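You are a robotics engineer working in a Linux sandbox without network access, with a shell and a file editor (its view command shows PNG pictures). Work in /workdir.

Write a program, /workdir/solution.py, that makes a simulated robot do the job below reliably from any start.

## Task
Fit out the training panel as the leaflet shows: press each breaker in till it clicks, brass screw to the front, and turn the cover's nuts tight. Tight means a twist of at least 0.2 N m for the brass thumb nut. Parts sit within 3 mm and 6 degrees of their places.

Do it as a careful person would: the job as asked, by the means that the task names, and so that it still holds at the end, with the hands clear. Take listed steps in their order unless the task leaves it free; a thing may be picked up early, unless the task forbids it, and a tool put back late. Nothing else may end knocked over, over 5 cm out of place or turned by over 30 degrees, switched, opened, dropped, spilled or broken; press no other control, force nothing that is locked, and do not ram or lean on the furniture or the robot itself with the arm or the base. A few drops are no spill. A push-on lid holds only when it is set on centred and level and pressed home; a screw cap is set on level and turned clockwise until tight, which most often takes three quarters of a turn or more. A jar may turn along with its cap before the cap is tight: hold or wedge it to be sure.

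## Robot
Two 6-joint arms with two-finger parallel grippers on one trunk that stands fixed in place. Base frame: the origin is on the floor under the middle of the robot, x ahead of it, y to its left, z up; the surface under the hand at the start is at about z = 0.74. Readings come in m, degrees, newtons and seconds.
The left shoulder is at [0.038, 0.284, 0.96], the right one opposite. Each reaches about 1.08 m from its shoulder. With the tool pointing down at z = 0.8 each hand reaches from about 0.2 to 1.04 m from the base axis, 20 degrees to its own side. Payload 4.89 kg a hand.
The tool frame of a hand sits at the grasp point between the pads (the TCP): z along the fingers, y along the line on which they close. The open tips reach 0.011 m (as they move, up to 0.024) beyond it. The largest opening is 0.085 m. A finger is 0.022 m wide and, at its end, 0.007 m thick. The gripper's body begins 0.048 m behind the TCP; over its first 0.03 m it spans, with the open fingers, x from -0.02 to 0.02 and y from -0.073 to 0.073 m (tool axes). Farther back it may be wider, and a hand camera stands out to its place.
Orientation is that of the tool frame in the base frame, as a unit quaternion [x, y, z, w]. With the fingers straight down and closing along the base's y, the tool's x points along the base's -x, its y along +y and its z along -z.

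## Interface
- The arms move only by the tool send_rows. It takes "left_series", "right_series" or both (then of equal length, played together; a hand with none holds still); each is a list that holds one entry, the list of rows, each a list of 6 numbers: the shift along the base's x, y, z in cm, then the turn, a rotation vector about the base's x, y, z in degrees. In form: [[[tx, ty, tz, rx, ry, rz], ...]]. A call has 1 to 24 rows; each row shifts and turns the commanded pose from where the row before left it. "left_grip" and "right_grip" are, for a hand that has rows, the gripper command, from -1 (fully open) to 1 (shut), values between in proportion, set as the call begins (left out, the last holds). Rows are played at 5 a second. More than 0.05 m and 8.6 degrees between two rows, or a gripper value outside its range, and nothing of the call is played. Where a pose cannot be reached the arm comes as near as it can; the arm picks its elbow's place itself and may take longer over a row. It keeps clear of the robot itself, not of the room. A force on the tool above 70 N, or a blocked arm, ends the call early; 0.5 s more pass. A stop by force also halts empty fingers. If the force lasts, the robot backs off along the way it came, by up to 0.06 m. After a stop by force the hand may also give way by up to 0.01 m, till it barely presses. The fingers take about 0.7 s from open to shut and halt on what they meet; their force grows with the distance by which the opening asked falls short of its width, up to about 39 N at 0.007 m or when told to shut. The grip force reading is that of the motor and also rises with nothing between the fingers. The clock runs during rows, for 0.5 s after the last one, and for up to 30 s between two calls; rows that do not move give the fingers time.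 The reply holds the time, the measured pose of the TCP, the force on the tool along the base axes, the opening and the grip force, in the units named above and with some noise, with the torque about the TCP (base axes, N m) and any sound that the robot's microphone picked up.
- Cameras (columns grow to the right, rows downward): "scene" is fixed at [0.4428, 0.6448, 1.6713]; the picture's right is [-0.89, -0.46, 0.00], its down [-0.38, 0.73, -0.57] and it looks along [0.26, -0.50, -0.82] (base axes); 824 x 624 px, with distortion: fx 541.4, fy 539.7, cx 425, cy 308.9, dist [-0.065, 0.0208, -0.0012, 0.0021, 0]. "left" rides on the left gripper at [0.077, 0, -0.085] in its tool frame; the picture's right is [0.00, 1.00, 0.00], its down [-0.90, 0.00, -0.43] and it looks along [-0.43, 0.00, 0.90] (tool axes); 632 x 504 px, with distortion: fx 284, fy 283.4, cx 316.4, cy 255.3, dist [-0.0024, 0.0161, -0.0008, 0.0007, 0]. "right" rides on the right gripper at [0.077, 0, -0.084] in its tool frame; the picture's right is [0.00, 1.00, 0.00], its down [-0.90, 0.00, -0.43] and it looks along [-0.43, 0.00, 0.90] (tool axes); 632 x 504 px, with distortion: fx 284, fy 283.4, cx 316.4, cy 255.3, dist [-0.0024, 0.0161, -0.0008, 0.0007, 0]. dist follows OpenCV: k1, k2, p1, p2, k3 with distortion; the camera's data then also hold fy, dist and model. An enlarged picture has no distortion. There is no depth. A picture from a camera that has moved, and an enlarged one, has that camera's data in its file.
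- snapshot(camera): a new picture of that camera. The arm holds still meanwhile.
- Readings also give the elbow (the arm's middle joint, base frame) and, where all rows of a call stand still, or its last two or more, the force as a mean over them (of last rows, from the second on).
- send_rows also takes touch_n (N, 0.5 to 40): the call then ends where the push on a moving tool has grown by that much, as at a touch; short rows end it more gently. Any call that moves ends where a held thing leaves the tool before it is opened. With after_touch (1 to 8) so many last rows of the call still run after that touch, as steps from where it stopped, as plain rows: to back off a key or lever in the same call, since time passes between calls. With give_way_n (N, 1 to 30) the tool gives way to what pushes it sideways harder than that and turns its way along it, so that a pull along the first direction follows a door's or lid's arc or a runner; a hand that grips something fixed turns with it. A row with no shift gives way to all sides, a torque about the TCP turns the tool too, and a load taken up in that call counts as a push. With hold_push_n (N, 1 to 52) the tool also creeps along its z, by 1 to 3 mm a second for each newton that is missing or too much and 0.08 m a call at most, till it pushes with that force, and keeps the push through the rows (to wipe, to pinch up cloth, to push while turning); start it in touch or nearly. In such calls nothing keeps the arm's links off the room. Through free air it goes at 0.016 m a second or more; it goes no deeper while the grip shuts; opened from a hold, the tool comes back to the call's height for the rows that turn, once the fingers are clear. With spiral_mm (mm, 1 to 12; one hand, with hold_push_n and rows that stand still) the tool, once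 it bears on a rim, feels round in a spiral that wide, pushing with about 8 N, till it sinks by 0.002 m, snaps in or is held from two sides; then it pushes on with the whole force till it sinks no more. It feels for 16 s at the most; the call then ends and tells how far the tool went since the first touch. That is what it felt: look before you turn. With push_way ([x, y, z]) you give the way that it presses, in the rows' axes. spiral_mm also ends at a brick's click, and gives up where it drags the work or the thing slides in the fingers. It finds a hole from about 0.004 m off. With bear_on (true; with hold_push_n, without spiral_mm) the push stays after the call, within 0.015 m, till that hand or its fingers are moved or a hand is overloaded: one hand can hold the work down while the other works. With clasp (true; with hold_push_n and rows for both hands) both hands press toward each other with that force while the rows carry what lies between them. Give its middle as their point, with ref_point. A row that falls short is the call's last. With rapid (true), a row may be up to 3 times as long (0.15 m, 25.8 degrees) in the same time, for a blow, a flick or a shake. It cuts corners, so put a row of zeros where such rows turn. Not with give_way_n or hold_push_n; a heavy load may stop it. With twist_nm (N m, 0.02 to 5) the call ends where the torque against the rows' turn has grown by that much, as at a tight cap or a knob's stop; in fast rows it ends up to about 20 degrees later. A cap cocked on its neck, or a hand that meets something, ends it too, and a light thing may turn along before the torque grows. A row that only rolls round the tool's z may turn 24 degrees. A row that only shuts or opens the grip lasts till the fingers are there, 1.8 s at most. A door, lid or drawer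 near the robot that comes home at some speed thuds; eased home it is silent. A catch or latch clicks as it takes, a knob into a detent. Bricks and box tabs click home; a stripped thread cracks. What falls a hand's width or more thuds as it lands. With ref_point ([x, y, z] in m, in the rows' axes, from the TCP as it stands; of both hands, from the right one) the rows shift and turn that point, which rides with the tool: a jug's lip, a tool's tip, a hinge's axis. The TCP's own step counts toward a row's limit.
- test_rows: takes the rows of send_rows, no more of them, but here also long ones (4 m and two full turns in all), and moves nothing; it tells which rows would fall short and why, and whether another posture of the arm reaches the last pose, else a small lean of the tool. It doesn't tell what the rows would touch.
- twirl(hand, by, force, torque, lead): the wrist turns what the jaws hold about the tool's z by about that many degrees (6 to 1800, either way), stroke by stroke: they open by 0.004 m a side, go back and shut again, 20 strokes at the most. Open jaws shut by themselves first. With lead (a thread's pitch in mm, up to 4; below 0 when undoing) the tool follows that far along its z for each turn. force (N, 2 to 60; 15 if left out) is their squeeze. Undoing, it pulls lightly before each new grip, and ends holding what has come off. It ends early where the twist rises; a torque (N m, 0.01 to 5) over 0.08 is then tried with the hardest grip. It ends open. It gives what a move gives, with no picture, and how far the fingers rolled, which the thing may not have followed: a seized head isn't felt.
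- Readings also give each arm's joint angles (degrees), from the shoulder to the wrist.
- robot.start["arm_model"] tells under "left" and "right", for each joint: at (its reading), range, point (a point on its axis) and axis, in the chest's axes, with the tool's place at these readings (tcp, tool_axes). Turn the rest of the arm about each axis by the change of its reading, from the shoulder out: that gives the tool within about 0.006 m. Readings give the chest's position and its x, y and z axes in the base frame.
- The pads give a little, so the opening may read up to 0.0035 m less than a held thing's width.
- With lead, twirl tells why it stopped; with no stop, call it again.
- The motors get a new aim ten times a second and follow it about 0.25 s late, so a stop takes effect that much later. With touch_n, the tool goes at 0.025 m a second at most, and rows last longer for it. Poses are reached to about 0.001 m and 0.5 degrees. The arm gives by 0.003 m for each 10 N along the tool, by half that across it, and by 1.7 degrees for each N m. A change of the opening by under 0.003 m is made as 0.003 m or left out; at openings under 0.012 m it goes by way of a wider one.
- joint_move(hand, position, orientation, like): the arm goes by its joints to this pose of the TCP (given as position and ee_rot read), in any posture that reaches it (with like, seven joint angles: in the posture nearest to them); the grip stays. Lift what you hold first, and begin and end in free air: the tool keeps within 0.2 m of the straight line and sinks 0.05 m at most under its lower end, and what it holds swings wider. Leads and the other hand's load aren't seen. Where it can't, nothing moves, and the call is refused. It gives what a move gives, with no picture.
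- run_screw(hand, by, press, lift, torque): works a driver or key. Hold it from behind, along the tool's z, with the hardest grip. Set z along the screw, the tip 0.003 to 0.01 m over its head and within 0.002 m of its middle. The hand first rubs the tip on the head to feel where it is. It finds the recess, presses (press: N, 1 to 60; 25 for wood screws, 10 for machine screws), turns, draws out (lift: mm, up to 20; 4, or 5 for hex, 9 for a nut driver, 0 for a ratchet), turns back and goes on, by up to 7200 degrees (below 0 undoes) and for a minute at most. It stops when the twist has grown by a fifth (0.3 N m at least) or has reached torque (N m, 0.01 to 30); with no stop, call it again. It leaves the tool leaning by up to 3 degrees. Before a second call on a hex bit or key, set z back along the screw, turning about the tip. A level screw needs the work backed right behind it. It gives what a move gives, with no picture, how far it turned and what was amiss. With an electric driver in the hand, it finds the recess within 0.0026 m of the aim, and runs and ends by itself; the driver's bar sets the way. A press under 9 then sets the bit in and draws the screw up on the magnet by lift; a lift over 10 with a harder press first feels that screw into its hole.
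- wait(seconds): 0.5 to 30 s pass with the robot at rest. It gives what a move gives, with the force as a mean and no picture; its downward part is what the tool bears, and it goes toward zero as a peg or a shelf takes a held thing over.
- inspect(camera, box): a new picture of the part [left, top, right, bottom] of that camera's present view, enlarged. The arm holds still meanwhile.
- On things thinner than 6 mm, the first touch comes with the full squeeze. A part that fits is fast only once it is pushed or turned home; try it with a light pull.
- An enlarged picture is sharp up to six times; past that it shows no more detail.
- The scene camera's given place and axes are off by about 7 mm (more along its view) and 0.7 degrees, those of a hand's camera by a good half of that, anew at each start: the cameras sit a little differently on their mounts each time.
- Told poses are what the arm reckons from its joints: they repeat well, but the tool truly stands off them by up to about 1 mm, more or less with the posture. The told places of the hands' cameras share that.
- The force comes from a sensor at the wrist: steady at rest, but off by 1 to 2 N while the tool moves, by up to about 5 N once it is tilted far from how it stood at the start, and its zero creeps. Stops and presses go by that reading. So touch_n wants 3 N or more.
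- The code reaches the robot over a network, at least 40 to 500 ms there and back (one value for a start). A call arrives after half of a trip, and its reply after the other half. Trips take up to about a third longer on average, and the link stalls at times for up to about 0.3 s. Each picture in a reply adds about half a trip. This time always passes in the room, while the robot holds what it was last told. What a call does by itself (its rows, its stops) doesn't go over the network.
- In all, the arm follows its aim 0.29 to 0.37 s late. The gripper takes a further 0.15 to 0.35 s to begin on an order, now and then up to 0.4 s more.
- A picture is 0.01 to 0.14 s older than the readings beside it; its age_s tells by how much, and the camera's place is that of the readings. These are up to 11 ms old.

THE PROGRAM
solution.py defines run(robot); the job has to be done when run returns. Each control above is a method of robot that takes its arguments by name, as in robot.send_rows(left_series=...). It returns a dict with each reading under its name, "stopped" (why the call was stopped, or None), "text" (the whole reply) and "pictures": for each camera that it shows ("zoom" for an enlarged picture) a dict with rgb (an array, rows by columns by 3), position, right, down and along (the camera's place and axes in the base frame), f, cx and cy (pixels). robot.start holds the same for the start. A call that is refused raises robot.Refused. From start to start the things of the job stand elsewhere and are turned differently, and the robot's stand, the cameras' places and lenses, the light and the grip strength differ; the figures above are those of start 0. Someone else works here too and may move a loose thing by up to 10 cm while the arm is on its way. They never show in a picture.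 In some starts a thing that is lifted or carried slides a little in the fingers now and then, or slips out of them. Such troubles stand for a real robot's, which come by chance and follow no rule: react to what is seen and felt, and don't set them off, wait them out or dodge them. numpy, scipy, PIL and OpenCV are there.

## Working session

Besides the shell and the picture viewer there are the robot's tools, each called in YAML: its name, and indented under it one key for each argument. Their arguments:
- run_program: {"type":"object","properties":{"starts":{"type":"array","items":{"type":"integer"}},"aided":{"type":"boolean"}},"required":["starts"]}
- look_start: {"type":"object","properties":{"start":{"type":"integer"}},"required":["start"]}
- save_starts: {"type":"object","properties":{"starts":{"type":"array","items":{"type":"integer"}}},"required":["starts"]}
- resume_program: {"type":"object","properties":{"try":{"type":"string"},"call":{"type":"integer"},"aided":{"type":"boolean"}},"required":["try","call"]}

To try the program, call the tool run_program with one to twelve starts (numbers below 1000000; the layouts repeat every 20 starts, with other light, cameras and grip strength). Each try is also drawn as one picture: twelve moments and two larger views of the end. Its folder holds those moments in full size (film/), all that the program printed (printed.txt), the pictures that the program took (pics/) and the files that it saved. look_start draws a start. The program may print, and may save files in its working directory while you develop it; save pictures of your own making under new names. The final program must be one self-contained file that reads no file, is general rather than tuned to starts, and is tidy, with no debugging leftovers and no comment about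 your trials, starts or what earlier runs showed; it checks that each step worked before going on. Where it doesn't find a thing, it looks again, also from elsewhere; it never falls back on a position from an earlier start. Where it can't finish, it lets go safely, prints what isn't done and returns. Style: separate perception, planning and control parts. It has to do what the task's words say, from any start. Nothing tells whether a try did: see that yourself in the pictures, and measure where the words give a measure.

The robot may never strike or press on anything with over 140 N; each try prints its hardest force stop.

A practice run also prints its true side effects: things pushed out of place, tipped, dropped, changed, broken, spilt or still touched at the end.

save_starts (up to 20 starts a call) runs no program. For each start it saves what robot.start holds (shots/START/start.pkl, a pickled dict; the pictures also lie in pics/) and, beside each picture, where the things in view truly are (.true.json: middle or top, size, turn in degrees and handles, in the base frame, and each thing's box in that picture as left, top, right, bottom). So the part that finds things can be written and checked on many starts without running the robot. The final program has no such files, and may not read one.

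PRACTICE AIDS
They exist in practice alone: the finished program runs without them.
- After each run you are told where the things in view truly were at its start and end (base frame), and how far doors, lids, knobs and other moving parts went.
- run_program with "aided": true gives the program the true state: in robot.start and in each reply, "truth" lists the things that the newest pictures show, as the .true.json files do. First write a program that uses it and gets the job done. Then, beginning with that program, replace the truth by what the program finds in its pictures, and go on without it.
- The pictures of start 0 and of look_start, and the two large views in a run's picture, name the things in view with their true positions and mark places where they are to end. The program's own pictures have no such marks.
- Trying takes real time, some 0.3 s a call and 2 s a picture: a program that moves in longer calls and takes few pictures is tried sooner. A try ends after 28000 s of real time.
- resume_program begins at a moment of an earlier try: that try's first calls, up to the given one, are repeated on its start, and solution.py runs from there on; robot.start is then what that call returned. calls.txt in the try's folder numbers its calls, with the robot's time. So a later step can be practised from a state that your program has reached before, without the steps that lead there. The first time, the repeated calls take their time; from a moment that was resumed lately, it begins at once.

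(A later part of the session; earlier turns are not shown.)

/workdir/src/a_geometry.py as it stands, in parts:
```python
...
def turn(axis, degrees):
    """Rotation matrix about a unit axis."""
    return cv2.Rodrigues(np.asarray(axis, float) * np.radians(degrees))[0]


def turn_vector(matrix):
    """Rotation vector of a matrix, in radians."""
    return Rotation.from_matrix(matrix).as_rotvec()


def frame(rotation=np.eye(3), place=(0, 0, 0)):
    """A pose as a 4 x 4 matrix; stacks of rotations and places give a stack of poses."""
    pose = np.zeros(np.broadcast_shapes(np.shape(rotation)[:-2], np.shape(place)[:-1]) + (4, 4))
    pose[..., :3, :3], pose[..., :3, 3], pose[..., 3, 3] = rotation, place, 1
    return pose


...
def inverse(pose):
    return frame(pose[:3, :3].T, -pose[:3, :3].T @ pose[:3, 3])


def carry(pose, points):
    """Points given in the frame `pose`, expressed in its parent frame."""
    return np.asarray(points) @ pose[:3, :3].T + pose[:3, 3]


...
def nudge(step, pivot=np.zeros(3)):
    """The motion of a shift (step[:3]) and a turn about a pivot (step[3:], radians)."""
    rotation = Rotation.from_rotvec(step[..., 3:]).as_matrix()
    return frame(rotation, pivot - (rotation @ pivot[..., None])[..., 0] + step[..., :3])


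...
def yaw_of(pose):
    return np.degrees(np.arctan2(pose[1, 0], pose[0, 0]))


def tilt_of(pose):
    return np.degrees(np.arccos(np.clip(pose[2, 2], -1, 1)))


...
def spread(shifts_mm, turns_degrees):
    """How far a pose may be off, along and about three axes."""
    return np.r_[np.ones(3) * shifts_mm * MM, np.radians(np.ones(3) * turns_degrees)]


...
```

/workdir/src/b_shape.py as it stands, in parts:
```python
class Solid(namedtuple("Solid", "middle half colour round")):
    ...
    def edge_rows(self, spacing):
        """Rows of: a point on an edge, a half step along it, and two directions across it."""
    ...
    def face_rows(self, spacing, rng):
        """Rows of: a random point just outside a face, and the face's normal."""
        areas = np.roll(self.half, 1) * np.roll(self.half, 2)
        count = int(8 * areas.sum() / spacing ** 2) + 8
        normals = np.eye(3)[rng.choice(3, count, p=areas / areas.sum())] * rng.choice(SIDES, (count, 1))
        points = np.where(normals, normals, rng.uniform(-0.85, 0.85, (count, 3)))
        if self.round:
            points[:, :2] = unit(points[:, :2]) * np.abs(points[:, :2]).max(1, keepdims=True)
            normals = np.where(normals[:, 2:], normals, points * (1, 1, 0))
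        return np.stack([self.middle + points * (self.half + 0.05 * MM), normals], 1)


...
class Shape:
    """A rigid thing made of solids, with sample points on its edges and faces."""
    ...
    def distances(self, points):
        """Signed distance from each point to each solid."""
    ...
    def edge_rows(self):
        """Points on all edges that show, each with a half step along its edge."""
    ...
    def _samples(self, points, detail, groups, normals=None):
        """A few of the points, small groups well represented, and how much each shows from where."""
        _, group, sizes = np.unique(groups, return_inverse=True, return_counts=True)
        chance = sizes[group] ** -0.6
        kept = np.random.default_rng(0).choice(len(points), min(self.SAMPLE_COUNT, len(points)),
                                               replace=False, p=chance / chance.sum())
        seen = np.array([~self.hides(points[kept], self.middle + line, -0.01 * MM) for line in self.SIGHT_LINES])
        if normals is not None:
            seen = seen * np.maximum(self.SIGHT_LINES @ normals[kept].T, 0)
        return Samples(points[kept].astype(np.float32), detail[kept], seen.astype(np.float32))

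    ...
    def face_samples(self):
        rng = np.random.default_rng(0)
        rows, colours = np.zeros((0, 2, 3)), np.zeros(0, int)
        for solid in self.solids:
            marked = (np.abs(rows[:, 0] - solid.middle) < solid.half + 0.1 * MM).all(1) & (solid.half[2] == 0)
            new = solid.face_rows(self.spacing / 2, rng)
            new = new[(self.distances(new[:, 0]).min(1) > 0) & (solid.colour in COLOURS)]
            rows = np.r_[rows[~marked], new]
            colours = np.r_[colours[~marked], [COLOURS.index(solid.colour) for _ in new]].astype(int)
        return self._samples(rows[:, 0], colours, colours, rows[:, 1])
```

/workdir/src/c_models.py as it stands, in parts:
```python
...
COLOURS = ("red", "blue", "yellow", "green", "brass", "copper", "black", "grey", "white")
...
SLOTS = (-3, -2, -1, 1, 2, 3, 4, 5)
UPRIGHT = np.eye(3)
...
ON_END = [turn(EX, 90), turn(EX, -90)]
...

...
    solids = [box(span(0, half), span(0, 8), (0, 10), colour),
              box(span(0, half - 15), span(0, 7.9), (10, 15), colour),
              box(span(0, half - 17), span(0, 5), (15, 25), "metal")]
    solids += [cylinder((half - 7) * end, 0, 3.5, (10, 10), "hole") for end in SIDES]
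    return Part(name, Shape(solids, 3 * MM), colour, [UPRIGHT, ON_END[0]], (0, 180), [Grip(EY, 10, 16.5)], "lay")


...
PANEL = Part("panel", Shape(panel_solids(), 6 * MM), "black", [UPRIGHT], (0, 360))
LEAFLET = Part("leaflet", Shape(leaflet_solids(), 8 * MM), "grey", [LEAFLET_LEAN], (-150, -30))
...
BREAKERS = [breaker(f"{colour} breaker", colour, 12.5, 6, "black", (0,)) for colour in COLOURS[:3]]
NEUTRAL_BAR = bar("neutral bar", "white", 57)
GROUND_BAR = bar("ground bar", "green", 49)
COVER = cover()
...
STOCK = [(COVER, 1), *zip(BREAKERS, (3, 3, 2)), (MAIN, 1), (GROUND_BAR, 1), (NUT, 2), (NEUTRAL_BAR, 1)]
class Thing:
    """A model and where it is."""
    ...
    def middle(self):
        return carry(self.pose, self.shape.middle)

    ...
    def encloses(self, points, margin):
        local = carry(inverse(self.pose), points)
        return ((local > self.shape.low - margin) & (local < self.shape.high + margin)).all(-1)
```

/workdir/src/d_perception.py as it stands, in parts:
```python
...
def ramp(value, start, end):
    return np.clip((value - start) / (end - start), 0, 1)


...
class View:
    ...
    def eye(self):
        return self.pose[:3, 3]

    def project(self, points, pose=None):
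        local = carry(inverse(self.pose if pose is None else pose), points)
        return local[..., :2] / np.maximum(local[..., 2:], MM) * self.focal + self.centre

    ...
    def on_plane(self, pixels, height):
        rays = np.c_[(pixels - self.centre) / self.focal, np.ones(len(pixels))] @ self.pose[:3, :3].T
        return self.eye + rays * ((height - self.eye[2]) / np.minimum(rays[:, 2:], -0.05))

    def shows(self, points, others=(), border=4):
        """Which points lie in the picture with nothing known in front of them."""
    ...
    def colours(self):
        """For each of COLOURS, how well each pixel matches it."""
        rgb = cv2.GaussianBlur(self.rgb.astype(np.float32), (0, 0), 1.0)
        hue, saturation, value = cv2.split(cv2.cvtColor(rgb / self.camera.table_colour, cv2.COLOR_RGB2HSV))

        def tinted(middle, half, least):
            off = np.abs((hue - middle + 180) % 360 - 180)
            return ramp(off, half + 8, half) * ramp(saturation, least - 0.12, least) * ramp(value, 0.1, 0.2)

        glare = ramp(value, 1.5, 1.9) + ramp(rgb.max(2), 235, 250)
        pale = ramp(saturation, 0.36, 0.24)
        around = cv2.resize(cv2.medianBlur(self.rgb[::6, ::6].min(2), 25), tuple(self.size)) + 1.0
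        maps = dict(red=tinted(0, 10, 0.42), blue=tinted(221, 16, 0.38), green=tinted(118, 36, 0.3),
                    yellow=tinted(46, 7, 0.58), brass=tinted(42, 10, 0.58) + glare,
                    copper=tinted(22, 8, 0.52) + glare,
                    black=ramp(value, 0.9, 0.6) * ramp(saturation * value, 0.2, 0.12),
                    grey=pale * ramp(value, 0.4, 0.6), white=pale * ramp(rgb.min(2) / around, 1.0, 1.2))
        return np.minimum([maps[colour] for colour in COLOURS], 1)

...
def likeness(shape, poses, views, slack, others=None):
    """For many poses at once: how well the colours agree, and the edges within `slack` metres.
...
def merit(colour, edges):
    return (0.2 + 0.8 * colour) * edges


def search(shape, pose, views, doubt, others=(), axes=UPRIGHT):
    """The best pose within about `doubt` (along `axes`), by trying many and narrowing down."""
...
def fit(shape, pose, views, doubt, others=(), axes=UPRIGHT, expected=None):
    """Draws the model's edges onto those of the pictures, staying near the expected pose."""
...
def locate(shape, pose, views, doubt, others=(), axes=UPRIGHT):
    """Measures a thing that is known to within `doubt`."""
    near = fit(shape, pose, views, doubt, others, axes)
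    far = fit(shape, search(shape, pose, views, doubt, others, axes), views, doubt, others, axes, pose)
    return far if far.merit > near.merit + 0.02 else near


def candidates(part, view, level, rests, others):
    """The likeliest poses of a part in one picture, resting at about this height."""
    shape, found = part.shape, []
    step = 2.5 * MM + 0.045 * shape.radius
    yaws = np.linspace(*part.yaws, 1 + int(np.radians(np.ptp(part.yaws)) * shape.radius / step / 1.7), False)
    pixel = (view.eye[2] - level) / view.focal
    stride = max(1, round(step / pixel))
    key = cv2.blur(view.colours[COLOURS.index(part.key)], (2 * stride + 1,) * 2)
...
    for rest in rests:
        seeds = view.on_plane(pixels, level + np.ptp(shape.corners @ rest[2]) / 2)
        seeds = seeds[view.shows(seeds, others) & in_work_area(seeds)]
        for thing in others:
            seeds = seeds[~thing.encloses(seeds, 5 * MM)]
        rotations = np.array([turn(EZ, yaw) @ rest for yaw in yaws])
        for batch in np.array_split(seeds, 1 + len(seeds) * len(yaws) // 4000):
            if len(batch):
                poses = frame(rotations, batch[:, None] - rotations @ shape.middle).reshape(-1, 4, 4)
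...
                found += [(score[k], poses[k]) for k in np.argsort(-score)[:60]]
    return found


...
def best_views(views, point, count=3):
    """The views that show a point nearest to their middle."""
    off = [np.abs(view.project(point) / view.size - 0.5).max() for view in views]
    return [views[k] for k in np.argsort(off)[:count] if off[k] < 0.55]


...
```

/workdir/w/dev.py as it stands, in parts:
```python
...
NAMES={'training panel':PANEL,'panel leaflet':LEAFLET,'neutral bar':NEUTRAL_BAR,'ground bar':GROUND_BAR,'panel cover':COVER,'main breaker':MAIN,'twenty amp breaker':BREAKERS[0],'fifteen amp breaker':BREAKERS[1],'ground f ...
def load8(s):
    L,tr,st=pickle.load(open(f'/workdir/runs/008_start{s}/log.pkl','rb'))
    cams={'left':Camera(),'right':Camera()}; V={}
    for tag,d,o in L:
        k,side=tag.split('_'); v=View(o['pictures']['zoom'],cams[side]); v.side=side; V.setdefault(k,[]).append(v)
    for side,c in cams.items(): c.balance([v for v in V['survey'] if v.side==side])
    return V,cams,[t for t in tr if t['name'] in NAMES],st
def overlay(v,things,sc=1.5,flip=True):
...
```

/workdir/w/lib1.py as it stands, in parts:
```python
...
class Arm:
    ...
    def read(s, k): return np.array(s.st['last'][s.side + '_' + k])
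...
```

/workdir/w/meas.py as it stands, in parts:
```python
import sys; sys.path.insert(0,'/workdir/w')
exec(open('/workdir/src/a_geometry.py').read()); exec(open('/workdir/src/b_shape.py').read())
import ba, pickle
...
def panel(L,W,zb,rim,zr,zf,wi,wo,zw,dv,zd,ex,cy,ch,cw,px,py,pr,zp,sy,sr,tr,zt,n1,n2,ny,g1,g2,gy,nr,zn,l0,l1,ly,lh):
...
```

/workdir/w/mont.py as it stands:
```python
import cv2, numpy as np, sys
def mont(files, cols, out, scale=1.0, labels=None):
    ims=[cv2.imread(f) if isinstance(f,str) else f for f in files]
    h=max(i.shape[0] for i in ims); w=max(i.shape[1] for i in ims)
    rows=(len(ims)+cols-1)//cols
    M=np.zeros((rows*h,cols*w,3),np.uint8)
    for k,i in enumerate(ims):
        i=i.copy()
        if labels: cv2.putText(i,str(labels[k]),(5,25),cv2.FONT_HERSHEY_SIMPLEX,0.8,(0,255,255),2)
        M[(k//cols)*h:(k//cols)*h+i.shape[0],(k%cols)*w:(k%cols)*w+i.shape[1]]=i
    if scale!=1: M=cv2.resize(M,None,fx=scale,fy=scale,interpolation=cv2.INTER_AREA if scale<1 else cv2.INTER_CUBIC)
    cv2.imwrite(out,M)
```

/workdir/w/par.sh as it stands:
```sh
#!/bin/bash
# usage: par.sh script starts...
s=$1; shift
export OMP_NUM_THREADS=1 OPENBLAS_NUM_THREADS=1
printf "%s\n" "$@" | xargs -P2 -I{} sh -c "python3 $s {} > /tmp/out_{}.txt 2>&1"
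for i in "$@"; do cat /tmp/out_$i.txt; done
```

```bash
cd /workdir/w && cat > t3.py <<'E'
from dev import *
ims=[]
for s in (0,4,5,13):
    V,cams,tr,st=load8(s)
    for name in ('fifteen amp breaker','twenty amp breaker','neutral bar','main breaker'):
        t=[t for t in tr if t['name']==name and t['tilt']==0][0]; part=NAMES[name]
        pose=frame(turn(EZ,t['yaw']),[*t['centre'][:2],t['foot_top_z'][0]])
        near=best_views(V['survey'],t['centre'],1); r=locate(part.shape,pose,near,spread(6,2)); v=near[0]
        S=part.shape.face_samples; w=S.seen[np.argmax(Shape.SIGHT_LINES@(carry(inverse(r.pose),v.eye)-part.shape.middle))]
        uv=v.project(carry(r.pose,S.points)); ij=np.clip(np.round(uv).astype(int),0,v.size-1); m=v.colours[S.detail,ij[:,1],ij[:,0]]
        c=v.project(carry(r.pose,part.shape.middle)).astype(int)-60
        im=cv2.warpAffine(v.rgb[...,::-1],np.array([[3.,0,-3*c[0]+1],[0,3,-3*c[1]+1]]),(360,360))
        for p,a,b in zip(uv,w,m):
            if a>0: cv2.circle(im,tuple(((p-c)*3+1).astype(int).tolist()),1+int(a*3),(0,int(255*b),int(255*(1-b))),-1)
        ims.append(im); print(s,name,round(r.support,2),round(r.colour,2),len(best_views(V['survey'],t['centre'])))
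mont(ims,4,'a.png')
E
python3 t3.py
```

```text
0 fifteen amp breaker 0.89 0.56 2
0 twenty amp breaker 0.85 0.96 3
0 neutral bar 0.89 0.67 3
0 main breaker 0.87 0.73 3
4 fifteen amp breaker 0.72 0.67 3
4 twenty amp breaker 0.68 0.65 3
4 neutral bar 0.76 0.11 2
4 main breaker 0.71 0.77 3
5 fifteen amp breaker 0.88 0.68 3
5 twenty amp breaker 0.78 0.8 2
5 neutral bar 0.74 0.26 2
5 main breaker 0.71 0.83 3
13 fifteen amp breaker 0.73 0.73 2
13 twenty amp breaker 0.78 0.89 2
13 neutral bar 0.63 0.12 3
13 main breaker 0.7 0.8 3
```

View /workdir/w/a.png

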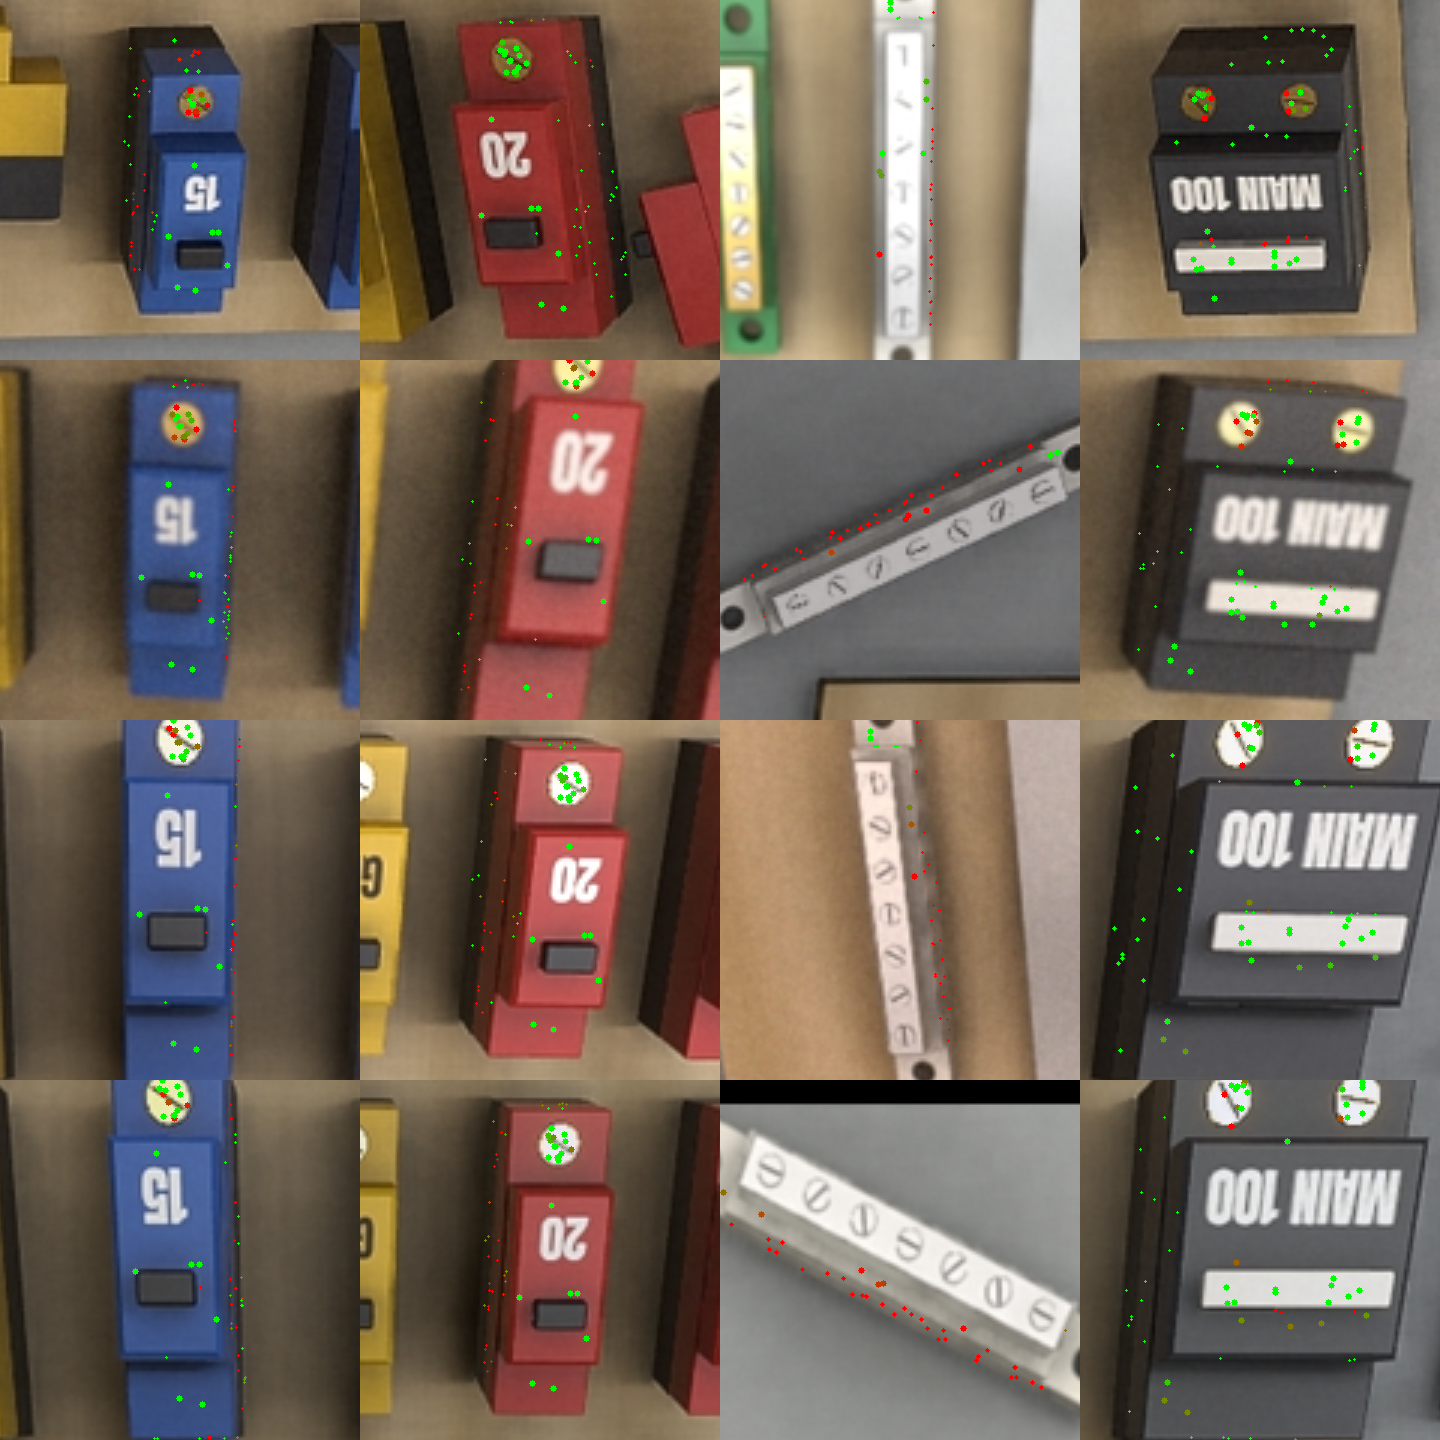

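```bash
cd /workdir && python3 - <<'E'
p='src/b_shape.py'; s=open(p).read()
s=s.replace('''        chance = sizes[group] ** -0.6
''','''        chance = sizes[group] ** -0.5 * (1 if normals is None else 1 + 2 * (normals[:, 2] > 0.5))
''')
s=s.replace("rng.uniform(-0.85, 0.85, (count, 3))","rng.uniform(-0.8, 0.8, (count, 3))")
s=s.replace("new = new[(self.distances(new[:, 0]).min(1) > 0) & (solid.colour in COLOURS)]","new = new[(self.distances(new[:, 0]).min(1) > 0) & (solid.colour in COLOURS)]\n            new = new if solid.half[2] else new[new[:, 1, 2] > 0]")
open(p,'w').write(s)
p='src/c_models.py'; s=open(p).read()
s=s.replace("def bar(name, colour, half):","def bar(name, key, colour, strip_colour, half):").replace('(15, 25), "metal")','(15, 25), strip_colour)').replace('(10, 10), "hole")','(10, 10), "black")').replace("colour, [UPRIGHT, ON_END[0]]","key, [UPRIGHT, ON_END[0]]")
s=s.replace('bar("neutral bar", "white", 57)','bar("neutral bar", "white", "grey", "white", 57)').replace('bar("ground bar", "green", 49)','bar("ground bar", "green", "green", "metal", 49)')
open(p,'w').write(s)
p='src/d_perception.py'; s=open(p).read()
s=s.replace("ramp(saturation * value, 0.2, 0.12)","ramp(saturation * value, 0.3, 0.18)")
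a=s.index('def candidates(')
s=s[:a]+'''class Table:
    """The table top: its height, its outline, and where it was seen to be bare."""

    CELL, CORNER, CELLS = 5 * MM, np.array([0.15, -0.8]), (320, 220)

    def __init__(self, views, height):
        self.height = height
        cells = np.indices(self.CELLS[::-1]).transpose(1, 2, 0)
        points = np.dstack([self.CORNER + cells * self.CELL, np.full(cells.shape[:2], height)])
        votes = np.zeros(cells.shape[:2])
        for view in views:
            bright = view.rgb.mean(2) > 0.68 * view.camera.table_colour.mean()
            plain = cv2.blur(np.linalg.norm(view.edges, axis=2), (9, 9)) < 0.06
            bare = (view.colours[COLOURS.index("grey")] > 0.8) & bright & plain
            votes += cv2.remap(2 * np.float32(bare) - 1, np.float32(view.project(points)), None, cv2.INTER_NEAREST)
        bare = cv2.morphologyEx(np.uint8(votes > 0), cv2.MORPH_OPEN, np.ones((5, 5)))
        _, labels, stats, _ = cv2.connectedComponentsWithStats(bare)
        areas = stats[:, cv2.CC_STAT_AREA] * (np.arange(len(stats)) > 0)
        bare = np.uint8(areas[labels] > 0.1 * areas.max())
        self.top = cv2.fillConvexPoly(np.zeros_like(bare), cv2.convexHull(cv2.findNonZero(bare)), 1)
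        self.room = cv2.distanceTransform(np.pad(bare, 1), cv2.DIST_L2, 3)[1:-1, 1:-1] * self.CELL

    def _cells(self, points):
        cells = np.round((points[..., :2] - self.CORNER) / self.CELL).astype(int)
        return tuple(np.clip(cells, 0, np.array(self.top.shape) - 1).T)

    def carries(self, points):
        return self.top[self._cells(points)] > 0

    def room_at(self, points):
        """Radius of the bare patch round each point."""
        return self.room[self._cells(points)]


def coarse_steps(shape):
    """Spacing in metres and degrees of the poses that are tried when a thing may be anywhere."""
    step = 2.5 * MM + 0.04 * shape.radius
    return step, np.degrees(1.7 * step / shape.radius)


def candidates(part, view, table, level, others):
    """The likeliest poses of a part in one picture, resting at about this level, with their merits."""
    shape, found = part.shape, []
    step, angle = coarse_steps(shape)
    pixel = (view.eye[2] - level) / view.focal
    stride = max(1, round(step / pixel))
    key = cv2.blur(view.colours[COLOURS.index(part.key)], (2 * stride + 1,) * 2)
    busy = cv2.blur(np.linalg.norm(view.edges, axis=2), (int(0.08 / pixel),) * 2)
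    pixels = np.argwhere(((key > 0.3) & (busy > 0.012))[::stride, ::stride])[:, ::-1] * stride
    for rest in part.rests:
        seeds = view.on_plane(pixels, level + np.ptp(shape.corners @ rest[2]) / 2)
        seeds = seeds[view.shows(seeds, others) & (table.carries(seeds) | (part is LEAFLET))]
        for thing in others:
            seeds = seeds[~thing.encloses(seeds, 5 * MM)]
        rotations = np.array([turn(EZ, yaw) @ rest for yaw in np.arange(*part.yaws, angle)])
        for batch in np.array_split(seeds, 1 + len(seeds) * len(rotations) // 4000):
            if len(batch):
                poses = frame(rotations, batch[:, None] - rotations @ shape.middle).reshape(-1, 4, 4)
                score = merit(*likeness(shape, poses, [view], 0.6 * step))
                found += [(score[k], poses[k]) for k in np.argsort(-score)[:100]]
    return found


def distinct(part, ranked, count):
    """The best candidates as things, without near repeats."""
    poses = np.array([pose for _, pose in sorted(ranked, key=lambda candidate: -candidate[0])]).reshape(-1, 4, 4)
    things = []
    while len(poses) and len(things) < count:
        things.append(Thing(part, poses[0]))
        middles = poses[:, :3, :3] @ part.shape.middle + poses[:, :3, 3]
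        apart = np.linalg.norm(middles - middles[0], axis=1) > 0.3 * part.shape.radius
        turned = (poses[:, :3, :3] * poses[0, :3, :3]).sum((1, 2)) < 1 + 2 * np.cos(np.radians(30))
        poses = poses[apart | turned]
    return things


def best_views(views, point, count=3):
    """The views that show a point nearest to their middle."""
    off = [np.abs(view.project(point) / view.size - 0.5).max() for view in views]
    return [views[k] for k in np.argsort(off)[:count] if off[k] < 0.55]


def fit_either_way(shape, pose, views, doubt, others):
    """Fits a shape as it is and with front and back exchanged, and gives the better."""
    poses = pose, pose @ nudge(np.r_[0, 0, 0, np.pi * EZ], shape.middle)
    return max((fit(shape, pose, views, doubt, others) for pose in poses), key=lambda found: found.merit)


def detect(part, count, views, table, level, others):
    """Sightings of up to `count` things of one kind that lie apart from the other things."""
    shape, others, found = part.shape, list(others), []
    step, angle = coarse_steps(shape)
    doubt = spread([0.6 * step / MM, 0.6 * step / MM, 4], np.array([0.3, 0.3, 0.5]) * angle)
    waiting = distinct(part, [c for view in views for c in candidates(part, view, table, level, others)], 80)
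    measured = []
    while len(found) < count and (waiting or measured):
        for thing in waiting[:8 - len(measured) // 2]:
            near = best_views(views, thing.middle)
            measured.append(fit(shape, search(shape, thing.pose, near, doubt, others), near, doubt, others))
            waiting.remove(thing)
        best = max(measured, key=lambda sighting: sighting.merit).pose
        near = best_views(views, carry(best, shape.middle))
        found.append(fit_either_way(shape, best, near, doubt, others))
        others.append(Thing(part, found[-1].pose))
        waiting = [thing for thing in waiting if not others[-1].encloses(thing.middle, 8 * MM)]
        measured = [s for s in measured if not others[-1].encloses(carry(s.pose, shape.middle), 8 * MM)]
    return found


def calibrate(panel, views):
    """Finds the cameras' mounting errors from views of the panel; gives the panel's pose and the misfit."""
    cameras = list({view.camera: None for view in views})
    points = panel.shape.edge_rows[::12, 0]
    pose, doubt = panel.pose, spread(5, 1.2)
    for _ in range(2):
        targets = []
        for view in views:
            sighting = locate(panel.shape, pose, [view], doubt)
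            if sighting.merit > 0.3:
                shown = points[view.shows(carry(sighting.pose, points))]
                targets.append((view, shown, view.project(carry(sighting.pose, shown))))

        def unpack(x):
            mounts = nudge(x[4:].reshape(-1, 6) * spread(4, 0.5))
            return nudge(np.r_[x[:3] * 0.01, 0, 0, x[3] * 0.03], panel.middle) @ panel.pose, dict(zip(cameras, mounts))

        def misfit(x):
            pose, mounts = unpack(x)
            rows = [(view.project(carry(pose, shown), view.told @ mounts[view.camera]) - pixels).ravel()
                    for view, shown, pixels in targets]
            return np.concatenate(rows + [3 * x])

        solution = least_squares(misfit, np.zeros(4 + 6 * len(cameras)), loss="soft_l1")
        pose, mounts = unpack(solution.x)
        for camera in cameras:
            camera.mount = mounts[camera]
        doubt = spread(1.5, 0.4)
    return pose, np.sqrt(np.mean(solution.fun ** 2)), len(targets)


def read_order(view, leaflet):
    """The breaker for each slot, as the leaflet's view from above shows; None if it is unclear."""
    patch = np.array(list(itertools.product((-1.5, 0, 1.5), (39.5, 41, 42.5), (0,))))
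    points = carry(leaflet.pose, MM * np.array([patch + (134.2 + 10.25 * k, 0, 0) for k in SLOTS]))
    if not view.shows(points.reshape(-1, 3)).all():
        return None
    u, v = np.round(view.project(points)).astype(int).transpose(2, 0, 1)
    match = np.array([view.colours[COLOURS.index(part.key), v, u].mean(1) for part in BREAKERS]).T
    ranked = np.sort(match, axis=1)
    return [BREAKERS[k] for k in match.argmax(1)] if (ranked[:, -1] - ranked[:, -2] > 0.3).all() else None


'''
open(p,'w').write(s)
E
cat > w/t1.py <<'E'
from dev import *
for s in map(int,sys.argv[1:]):
    V,cams,tr,st=load8(s); known=[]; t0=time.time(); table=Table(V['survey'],0.74); out=[]
    for part,n in [(PANEL,1),(LEAFLET,1)]+STOCK:
        PER=np.ptp(part.yaws) if part is not LEAFLET else 360
        views=V['leafwide']+V['survey'] if part is LEAFLET else V['survey']
        R=detect(part,n+1,views,table,table.height+(0 if part is PANEL else 0.004 if part is LEAFLET else 0.018 if part is COVER else 0.006),known)
        T=[t for t in tr if NAMES[t['name']] is part]; txt=[]
        for r in R[:n]:
            th=Thing(part,r.pose); known.append(th); t=min(T,key=lambda t:np.linalg.norm(t['centre']-th.middle))
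            e=np.linalg.norm(t['centre']-th.middle)*1000; y=(yaw_of(r.pose)-t['yaw']+PER/2)%PER-PER/2
            bad=(e>(30 if part is LEAFLET else 8 if part is PANEL else 3)) or (t['tilt']<45 and abs(y)>3) or (part is not LEAFLET and abs(tilt_of(r.pose)-t['tilt'])>5)
            txt.append(f"{r.merit*100:.0f}"+(f"[{r.support:.2f} {r.colour:.2f} e{e:.0f} y{y:.0f} t{tilt_of(r.pose):.0f}/{t['tilt']}]" if bad else ''))
        out.append(part.name[:4]+' '+' '.join(txt)+'/'+(f'{R[n].merit*100:.0f}' if len(R)>n else '-'))
        if part is LEAFLET:
            P=known[0]; P.pose=frame(turn(EZ,yaw_of(P.pose)),P.pose[:3,3]); P.pose,rms,k=calibrate(P,V['cal'])
            t=[t for t in tr if t['name']=='training panel'][0]
            lf=locate(LEAFLET.shape,known[1].pose,V['leaf'],spread(8,2)); known[1].pose=lf.pose; o=read_order(V['leaf'][0],known[1])
            print(s,'cal',round(rms,2),k,len(V['cal']),'panel err',((P.middle-t['centre'])*1000).round(1),*[np.r_[c.mount[:3,3]*1000,np.degrees(turn_vector(c.mount[:3,:3]))].round(1) for c in cams.values()],'leaf',round(lf.merit,2),o and ''.join(p.key[0] for p in o))
            table=Table(V['survey'],P.pose[2,3])
    print('  ',f'{time.time()-t0:.0f}s',' | '.join(out))
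    mont([overlay(v,known,1) for v in V['survey']]+[np.dstack([table.top*100,np.clip(table.room*3000,0,255).astype(np.uint8),table.top*0])[::-1,::-1]],3,f'o{s}.png')
    pickle.dump(([(t.part.name,t.pose) for t in known],{k:c.mount for k,c in cams.items()}),open(f'/tmp/k{s}.pkl','wb'))
E
cd w;  time ./par.sh t1.py 0 1 4 5 6 10 13 14 15 16
```

```text
0 cal 0.93 9 9 panel err [ 0.2  0.4 -1.4] [-0.8  0.9  2.7 -0.2 -0.7  0.3] [-0.6 -6.8  0.4 -0.8 -0.4  0. ] leaf 0.67 rbybrryb
   45s pane 61/9 | leaf 67/31 | cove 93/21 | red  72[0.75 0.94 e4 y-157 t89/90] 66 57/24 | blue 63 64 54[0.74 0.66 e4 y-180 t2/0]/- | yell 81 60/44 | main 69/38 | grou 53/- | thum 84 77/16 | neut 72[0.80 0.87 e4 y0 t1/0]/34
1 cal 0.94 12 12 panel err [-0.   0.  -0.5] [-2.5  1.7  5.2  0.3  0.4 -0.2] [ 2.  -1.3 -0.4 -0.5 -0.1  0. ] leaf 0.68 rbybrryb
   50s pane 56/10 | leaf 73/30 | cove 70/28 | red  66 61 62/14 | blue 68 61 55/32 | yell 72 63[0.66 0.94 e1 y-180 t1/0]/25 | main 53/27 | grou 57/- | thum 84[0.85 0.99 e2 y-0 t10/0] 74/17 | neut 63/45
4 cal 0.56 12 12 panel err [-0.5 -0.5 -0.2] [-1.   0.   3.   0.2 -0.1  0.3] [ 4.  -1.1  4.4 -0.  -0.3 -0.1] leaf 0.66 rbybrryb
   44s pane 50/14 | leaf 70/55 | cove 92/25 | red  69 62 59/- | blue 57 50 46/20 | yell 78 58/27 | main 51/24 | grou 58/11 | thum 91 83/7 | neut 78/57
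5 cal 0.45 12 12 panel err [-0.4 -0.2 -0.2] [-1.1  0.5 -6.4  0.   0.1  0. ] [-1.5  4.1  7.4 -0.1  0.2 -0.1] leaf 0.71 rbybrryb
   42s pane 65/22 | leaf 44/5 | cove 87/27 | red  77 77[0.87 0.85 e10 y0 t1/0] 75/23 | blue 76 64 66/48 | yell 82 70/- | main 63/44 | grou 68/- | thum 80 78/13 | neut 64/60
6 cal 0.9 12 12 panel err [-0.5  0.3 -0.8] [-1.8 -0.7  2.2 -0.1  0.5  0. ] [ 6.8 -0.4  0.7 -0.1 -0.4  0.3] leaf 0.72 rbybrryb
   43s pane 66/8 | leaf 66/33 | cove 92/27 | red  67 64 55/20 | blue 68 70 64/26 | yell 73 72[0.73 0.99 e3 y-22 t89/90]/25 | main 57/29 | grou 75/- | thum 90 88/18 | neut 68/46
10 cal 0.84 12 12 panel err [ 0.3 -1.1 -0.3] [ 1.7 -1.1 10.8  0.1  0.1  0.3] [-0.5  2.3 -8.3  0.6  0.1 -0.2] leaf 0.74 rbybrryb
   48s pane 64[0.70 0.89 e11 y0 t0/0]/12 | leaf 46/34 | cove 88/25 | red  70 70 64/29 | blue 65 63 63/25 | yell 82 76/13 | main 65/34 | grou 71/- | thum 92 87/18 | neut 77/34
13 cal 0.79 12 12 panel err [ 0.6 -0.4 -0.6] [-0.8  2.  -0.7  0.3  0.1  0.4] [-5.4  1.9 -1.1 -0.2 -0.1 -0.1] leaf 0.67 rbybrryb
   43s pane 43/14 | leaf 46/10 | cove 88/18 | red  76 74[0.78 0.95 e5 y0 t0/0] 69/36 | blue 89 65 58/59 | yell 84 71/12 | main 57/47 | grou 71/- | thum 87 87/15 | neut 69/38
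14 cal 0.52 10 10 panel err [ 0.  -1.  -0.4] [-2.4 -0.3 -1.1 -0.5  0.4 -0.3] [-0.8  3.3  3.1  0.3 -0.   0. ] leaf 0.7 rbybrryb
   42s pane 73/9 | leaf 69/33 | cove 97/23 | red  73 66 63/24 | blue 64 60 59/26 | yell 80 76/36 | main 63/40 | grou 69/- | thum 88 85/12 | neut 72/35
15 cal 1.07 12 12 panel err [-0.8 -0.3 -0.5] [-1.9  2.1  5.8  0.8  0.3 -0.1] [ 2.8  0.6 -3.  -0.5 -0.1 -0.7] leaf 0.75 rbybrryb
   46s pane 62/16 | leaf 51/25 | cove 92/17 | red  78 66 66/44 | blue 72 54 57/- | yell 84 69/- | main 60/36 | grou 79/- | thum 88 88/12 | neut 69/56
16 cal 0.65 12 12 panel err [ 0.   0.  -0.7] [-0.8 -3.   2.6  0.3 -0.3  0.1] [-3.2  3.9 -1.5 -0.1  0.5  0.1] leaf 0.71 rbybrryb
   44s pane 58/10 | leaf 71/46 | cove 76/15 | red  71 66 70/14 | blue 62 60[0.74 0.75 e4 y0 t0/0] 60/55 | yell 81[0.82 0.99 e5 y0 t0/0] 75/15 | main 73/31 | grou 54/- | thum 76 77/14 | neut 58/32
real	3m49.936s
user	7m18.280s
sys	0m11.115s
```

```bash
cd /workdir/w && cat > t4.py <<'E'
from dev import *
PARTS={p.name:p for p in NAMES.values()}
def crop(v,things,c,sc=2,n=200):
    im=overlay(v,things,sc,False); c=v.project(c)*sc-n
    return cv2.warpAffine(im,np.array([[1.,0,-c[0]],[0,1,-c[1]]]),(2*n,2*n))
if __name__=='__main__':
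  ims=[]
  for s,name in ((5,'neutral bar'),(4,'neutral bar'),(15,'neutral bar'),(13,'blue breaker'),(16,'blue breaker'),(13,'main breaker')):
    V,cams,tr,st=load8(s); K,M=pickle.load(open(f'/tmp/k{s}.pkl','rb'))
    for k in M: cams[k].mount=M[k]
    known=[Thing(PARTS[n],p) for n,p in K]; table=Table(V['survey'],0.74); part=PARTS[name]
    for r in detect(part,1,V['survey'],table,0.746,known):
        t=Thing(part,r.pose); near=best_views(V['survey'],t.middle); print(s,name,r[1:],t.middle,tilt_of(t.pose),len(near)); ims.append(crop(near[0],[t],t.middle))
  ims.append(cv2.imread('o13.png')[1008:1008+330,1264:1264+330]); ims.append(cv2.imread('o0.png')[1008:1008+330,1264:1264+330])
  mont(ims,4,'a.png')
E
python3 t4.py
```

```text
5 neutral bar (np.float64(0.576254157848964), np.float64(0.6307099460548645), np.float64(0.8920744223503108), 74) [ 0.822 -0.22   0.764] 98.4067193124734 2
4 neutral bar (np.float64(0.4357531734239736), np.float64(0.5070139885480914), np.float64(0.8243125023823713), 133) [ 0.929 -0.232  0.75 ] 84.78462509819724 3
15 neutral bar (np.float64(0.5607190783821668), np.float64(0.7801727364944028), np.float64(0.6483893119965967), 700) [ 0.815 -0.129  0.762] 17.54972623939168 3
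13 blue breaker (np.float64(0.5955312647224125), np.float64(0.6003496417578197), np.float64(0.989967560775711), 165) [ 0.517 -0.493  0.757] 90.57484534923698 1
16 blue breaker (np.float64(0.5433966139231228), np.float64(0.5448587044972826), np.float64(0.9966457116264922), 148) [0.523 0.621 0.783] 8.977062550209524 1
13 main breaker (np.float64(0.4649428732671266), np.float64(0.5711730833960852), np.float64(0.7675174714612465), 144) [ 0.546 -0.464  0.78 ] 92.77495730915794 1
```

View /workdir/w/a.png

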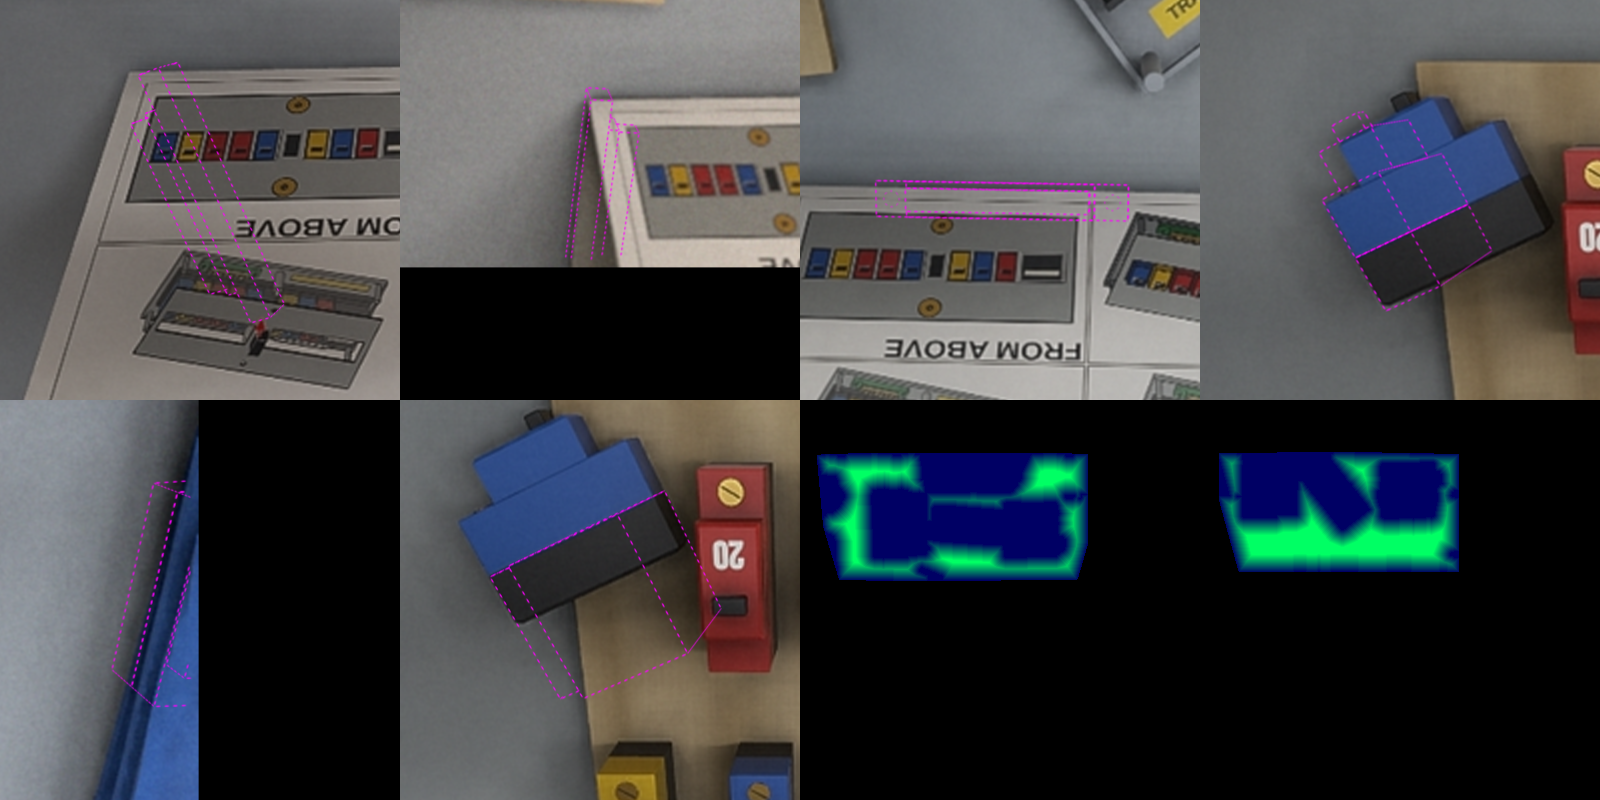

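```bash
cd /workdir/w && python3 - <<'E'
from dev import *
V,cams,tr,st=load8(0)
for side in ('left','right'):
    m=st['arm_model'][side]
    for k in range(7): print(side,k,m['at'][k],m['range'][k],np.array(m['point'][k]),np.array(m['axis'][k]))
    print(m['tcp'],st[side+'_elbow'])
print([k for k in st])
E
cat ../runs/007_start3/calls.txt | cut -c1-150 | sed -n '1,12p'
```

```text
left 0 9.32 [-170.0, 170.0] [0.06 0.42 0.  ] [ 0.  0. -1.]
left 1 0.89 [-95.0, 112.0] [0.038 0.284 0.   ] [0.162 0.987 0.   ]
left 2 0.0 [0.0, 0.0] [0.038 0.284 0.   ] [0. 0. 0.]
left 3 101.71 [2.0, 164.0] [0.065 0.412 0.425] [0.162 0.987 0.   ]
left 4 102.53 [-66.0, 273.0] [0.443 0.35  0.339] [-0.162 -0.987  0.   ]
left 5 90.14 [-170.0, 170.0] [0.422 0.225 0.339] [ 0.987 -0.162 -0.001]
left 6 9.35 [-175.0, 175.0] [0.521 0.209 0.239] [ 0.001 -0.003  1.   ]
[0.5208, 0.2092, 0.0973] [0.0649, 0.4118, 1.385]
right 0 0.54 [-170.0, 170.0] [ 0.06 -0.42  0.  ] [0. 0. 1.]
right 1 12.24 [-95.0, 112.0] [ 0.059 -0.282  0.   ] [-0.009  1.     0.   ]
right 2 0.0 [0.0, 0.0] [ 0.059 -0.282  0.   ] [0. 0. 0.]
right 3 85.79 [2.0, 164.0] [ 0.15  -0.412  0.415] [-0.009  1.     0.   ]
right 4 98.06 [-66.0, 273.0] [ 0.538 -0.408  0.361] [ 0.009 -1.     0.   ]
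right 5 89.97 [-170.0, 170.0] [ 0.537 -0.281  0.361] [-1.    -0.009 -0.001]
right 6 0.55 [-175.0, 175.0] [ 0.637 -0.281  0.261] [ 0.001  0.001 -1.   ]
[0.6371, -0.2805, 0.1186] [0.1501, -0.4122, 1.375]
['stopped', 'text', 'clock', 'left_position', 'left_ee_rot', 'left_contact_force', 'left_torque', 'left_opening', 'left_gripper_force', 'left_joint angles', 'left_elbow', 'right_position', 'right_ee_rot', 'right_contact_force', 'right_torque', 'right_opening', 'right_gripper_force', 'right_joint angles', 'right_elbow', 'chest position', 'chest axes', 'truth', 'arm_model']
1 2.2 s send_rows
2 3.6 s send_rows
3 4.7 s send_rows
4 5.8 s send_rows
5 7.0 s send_rows
6 8.7 s send_rows
7 10.3 s send_rows
8 12.6 s send_rows
9 15.8 s send_rows
10 17.3 s send_rows
11 17.4 s inspect
12 19.4 s send_rows
```

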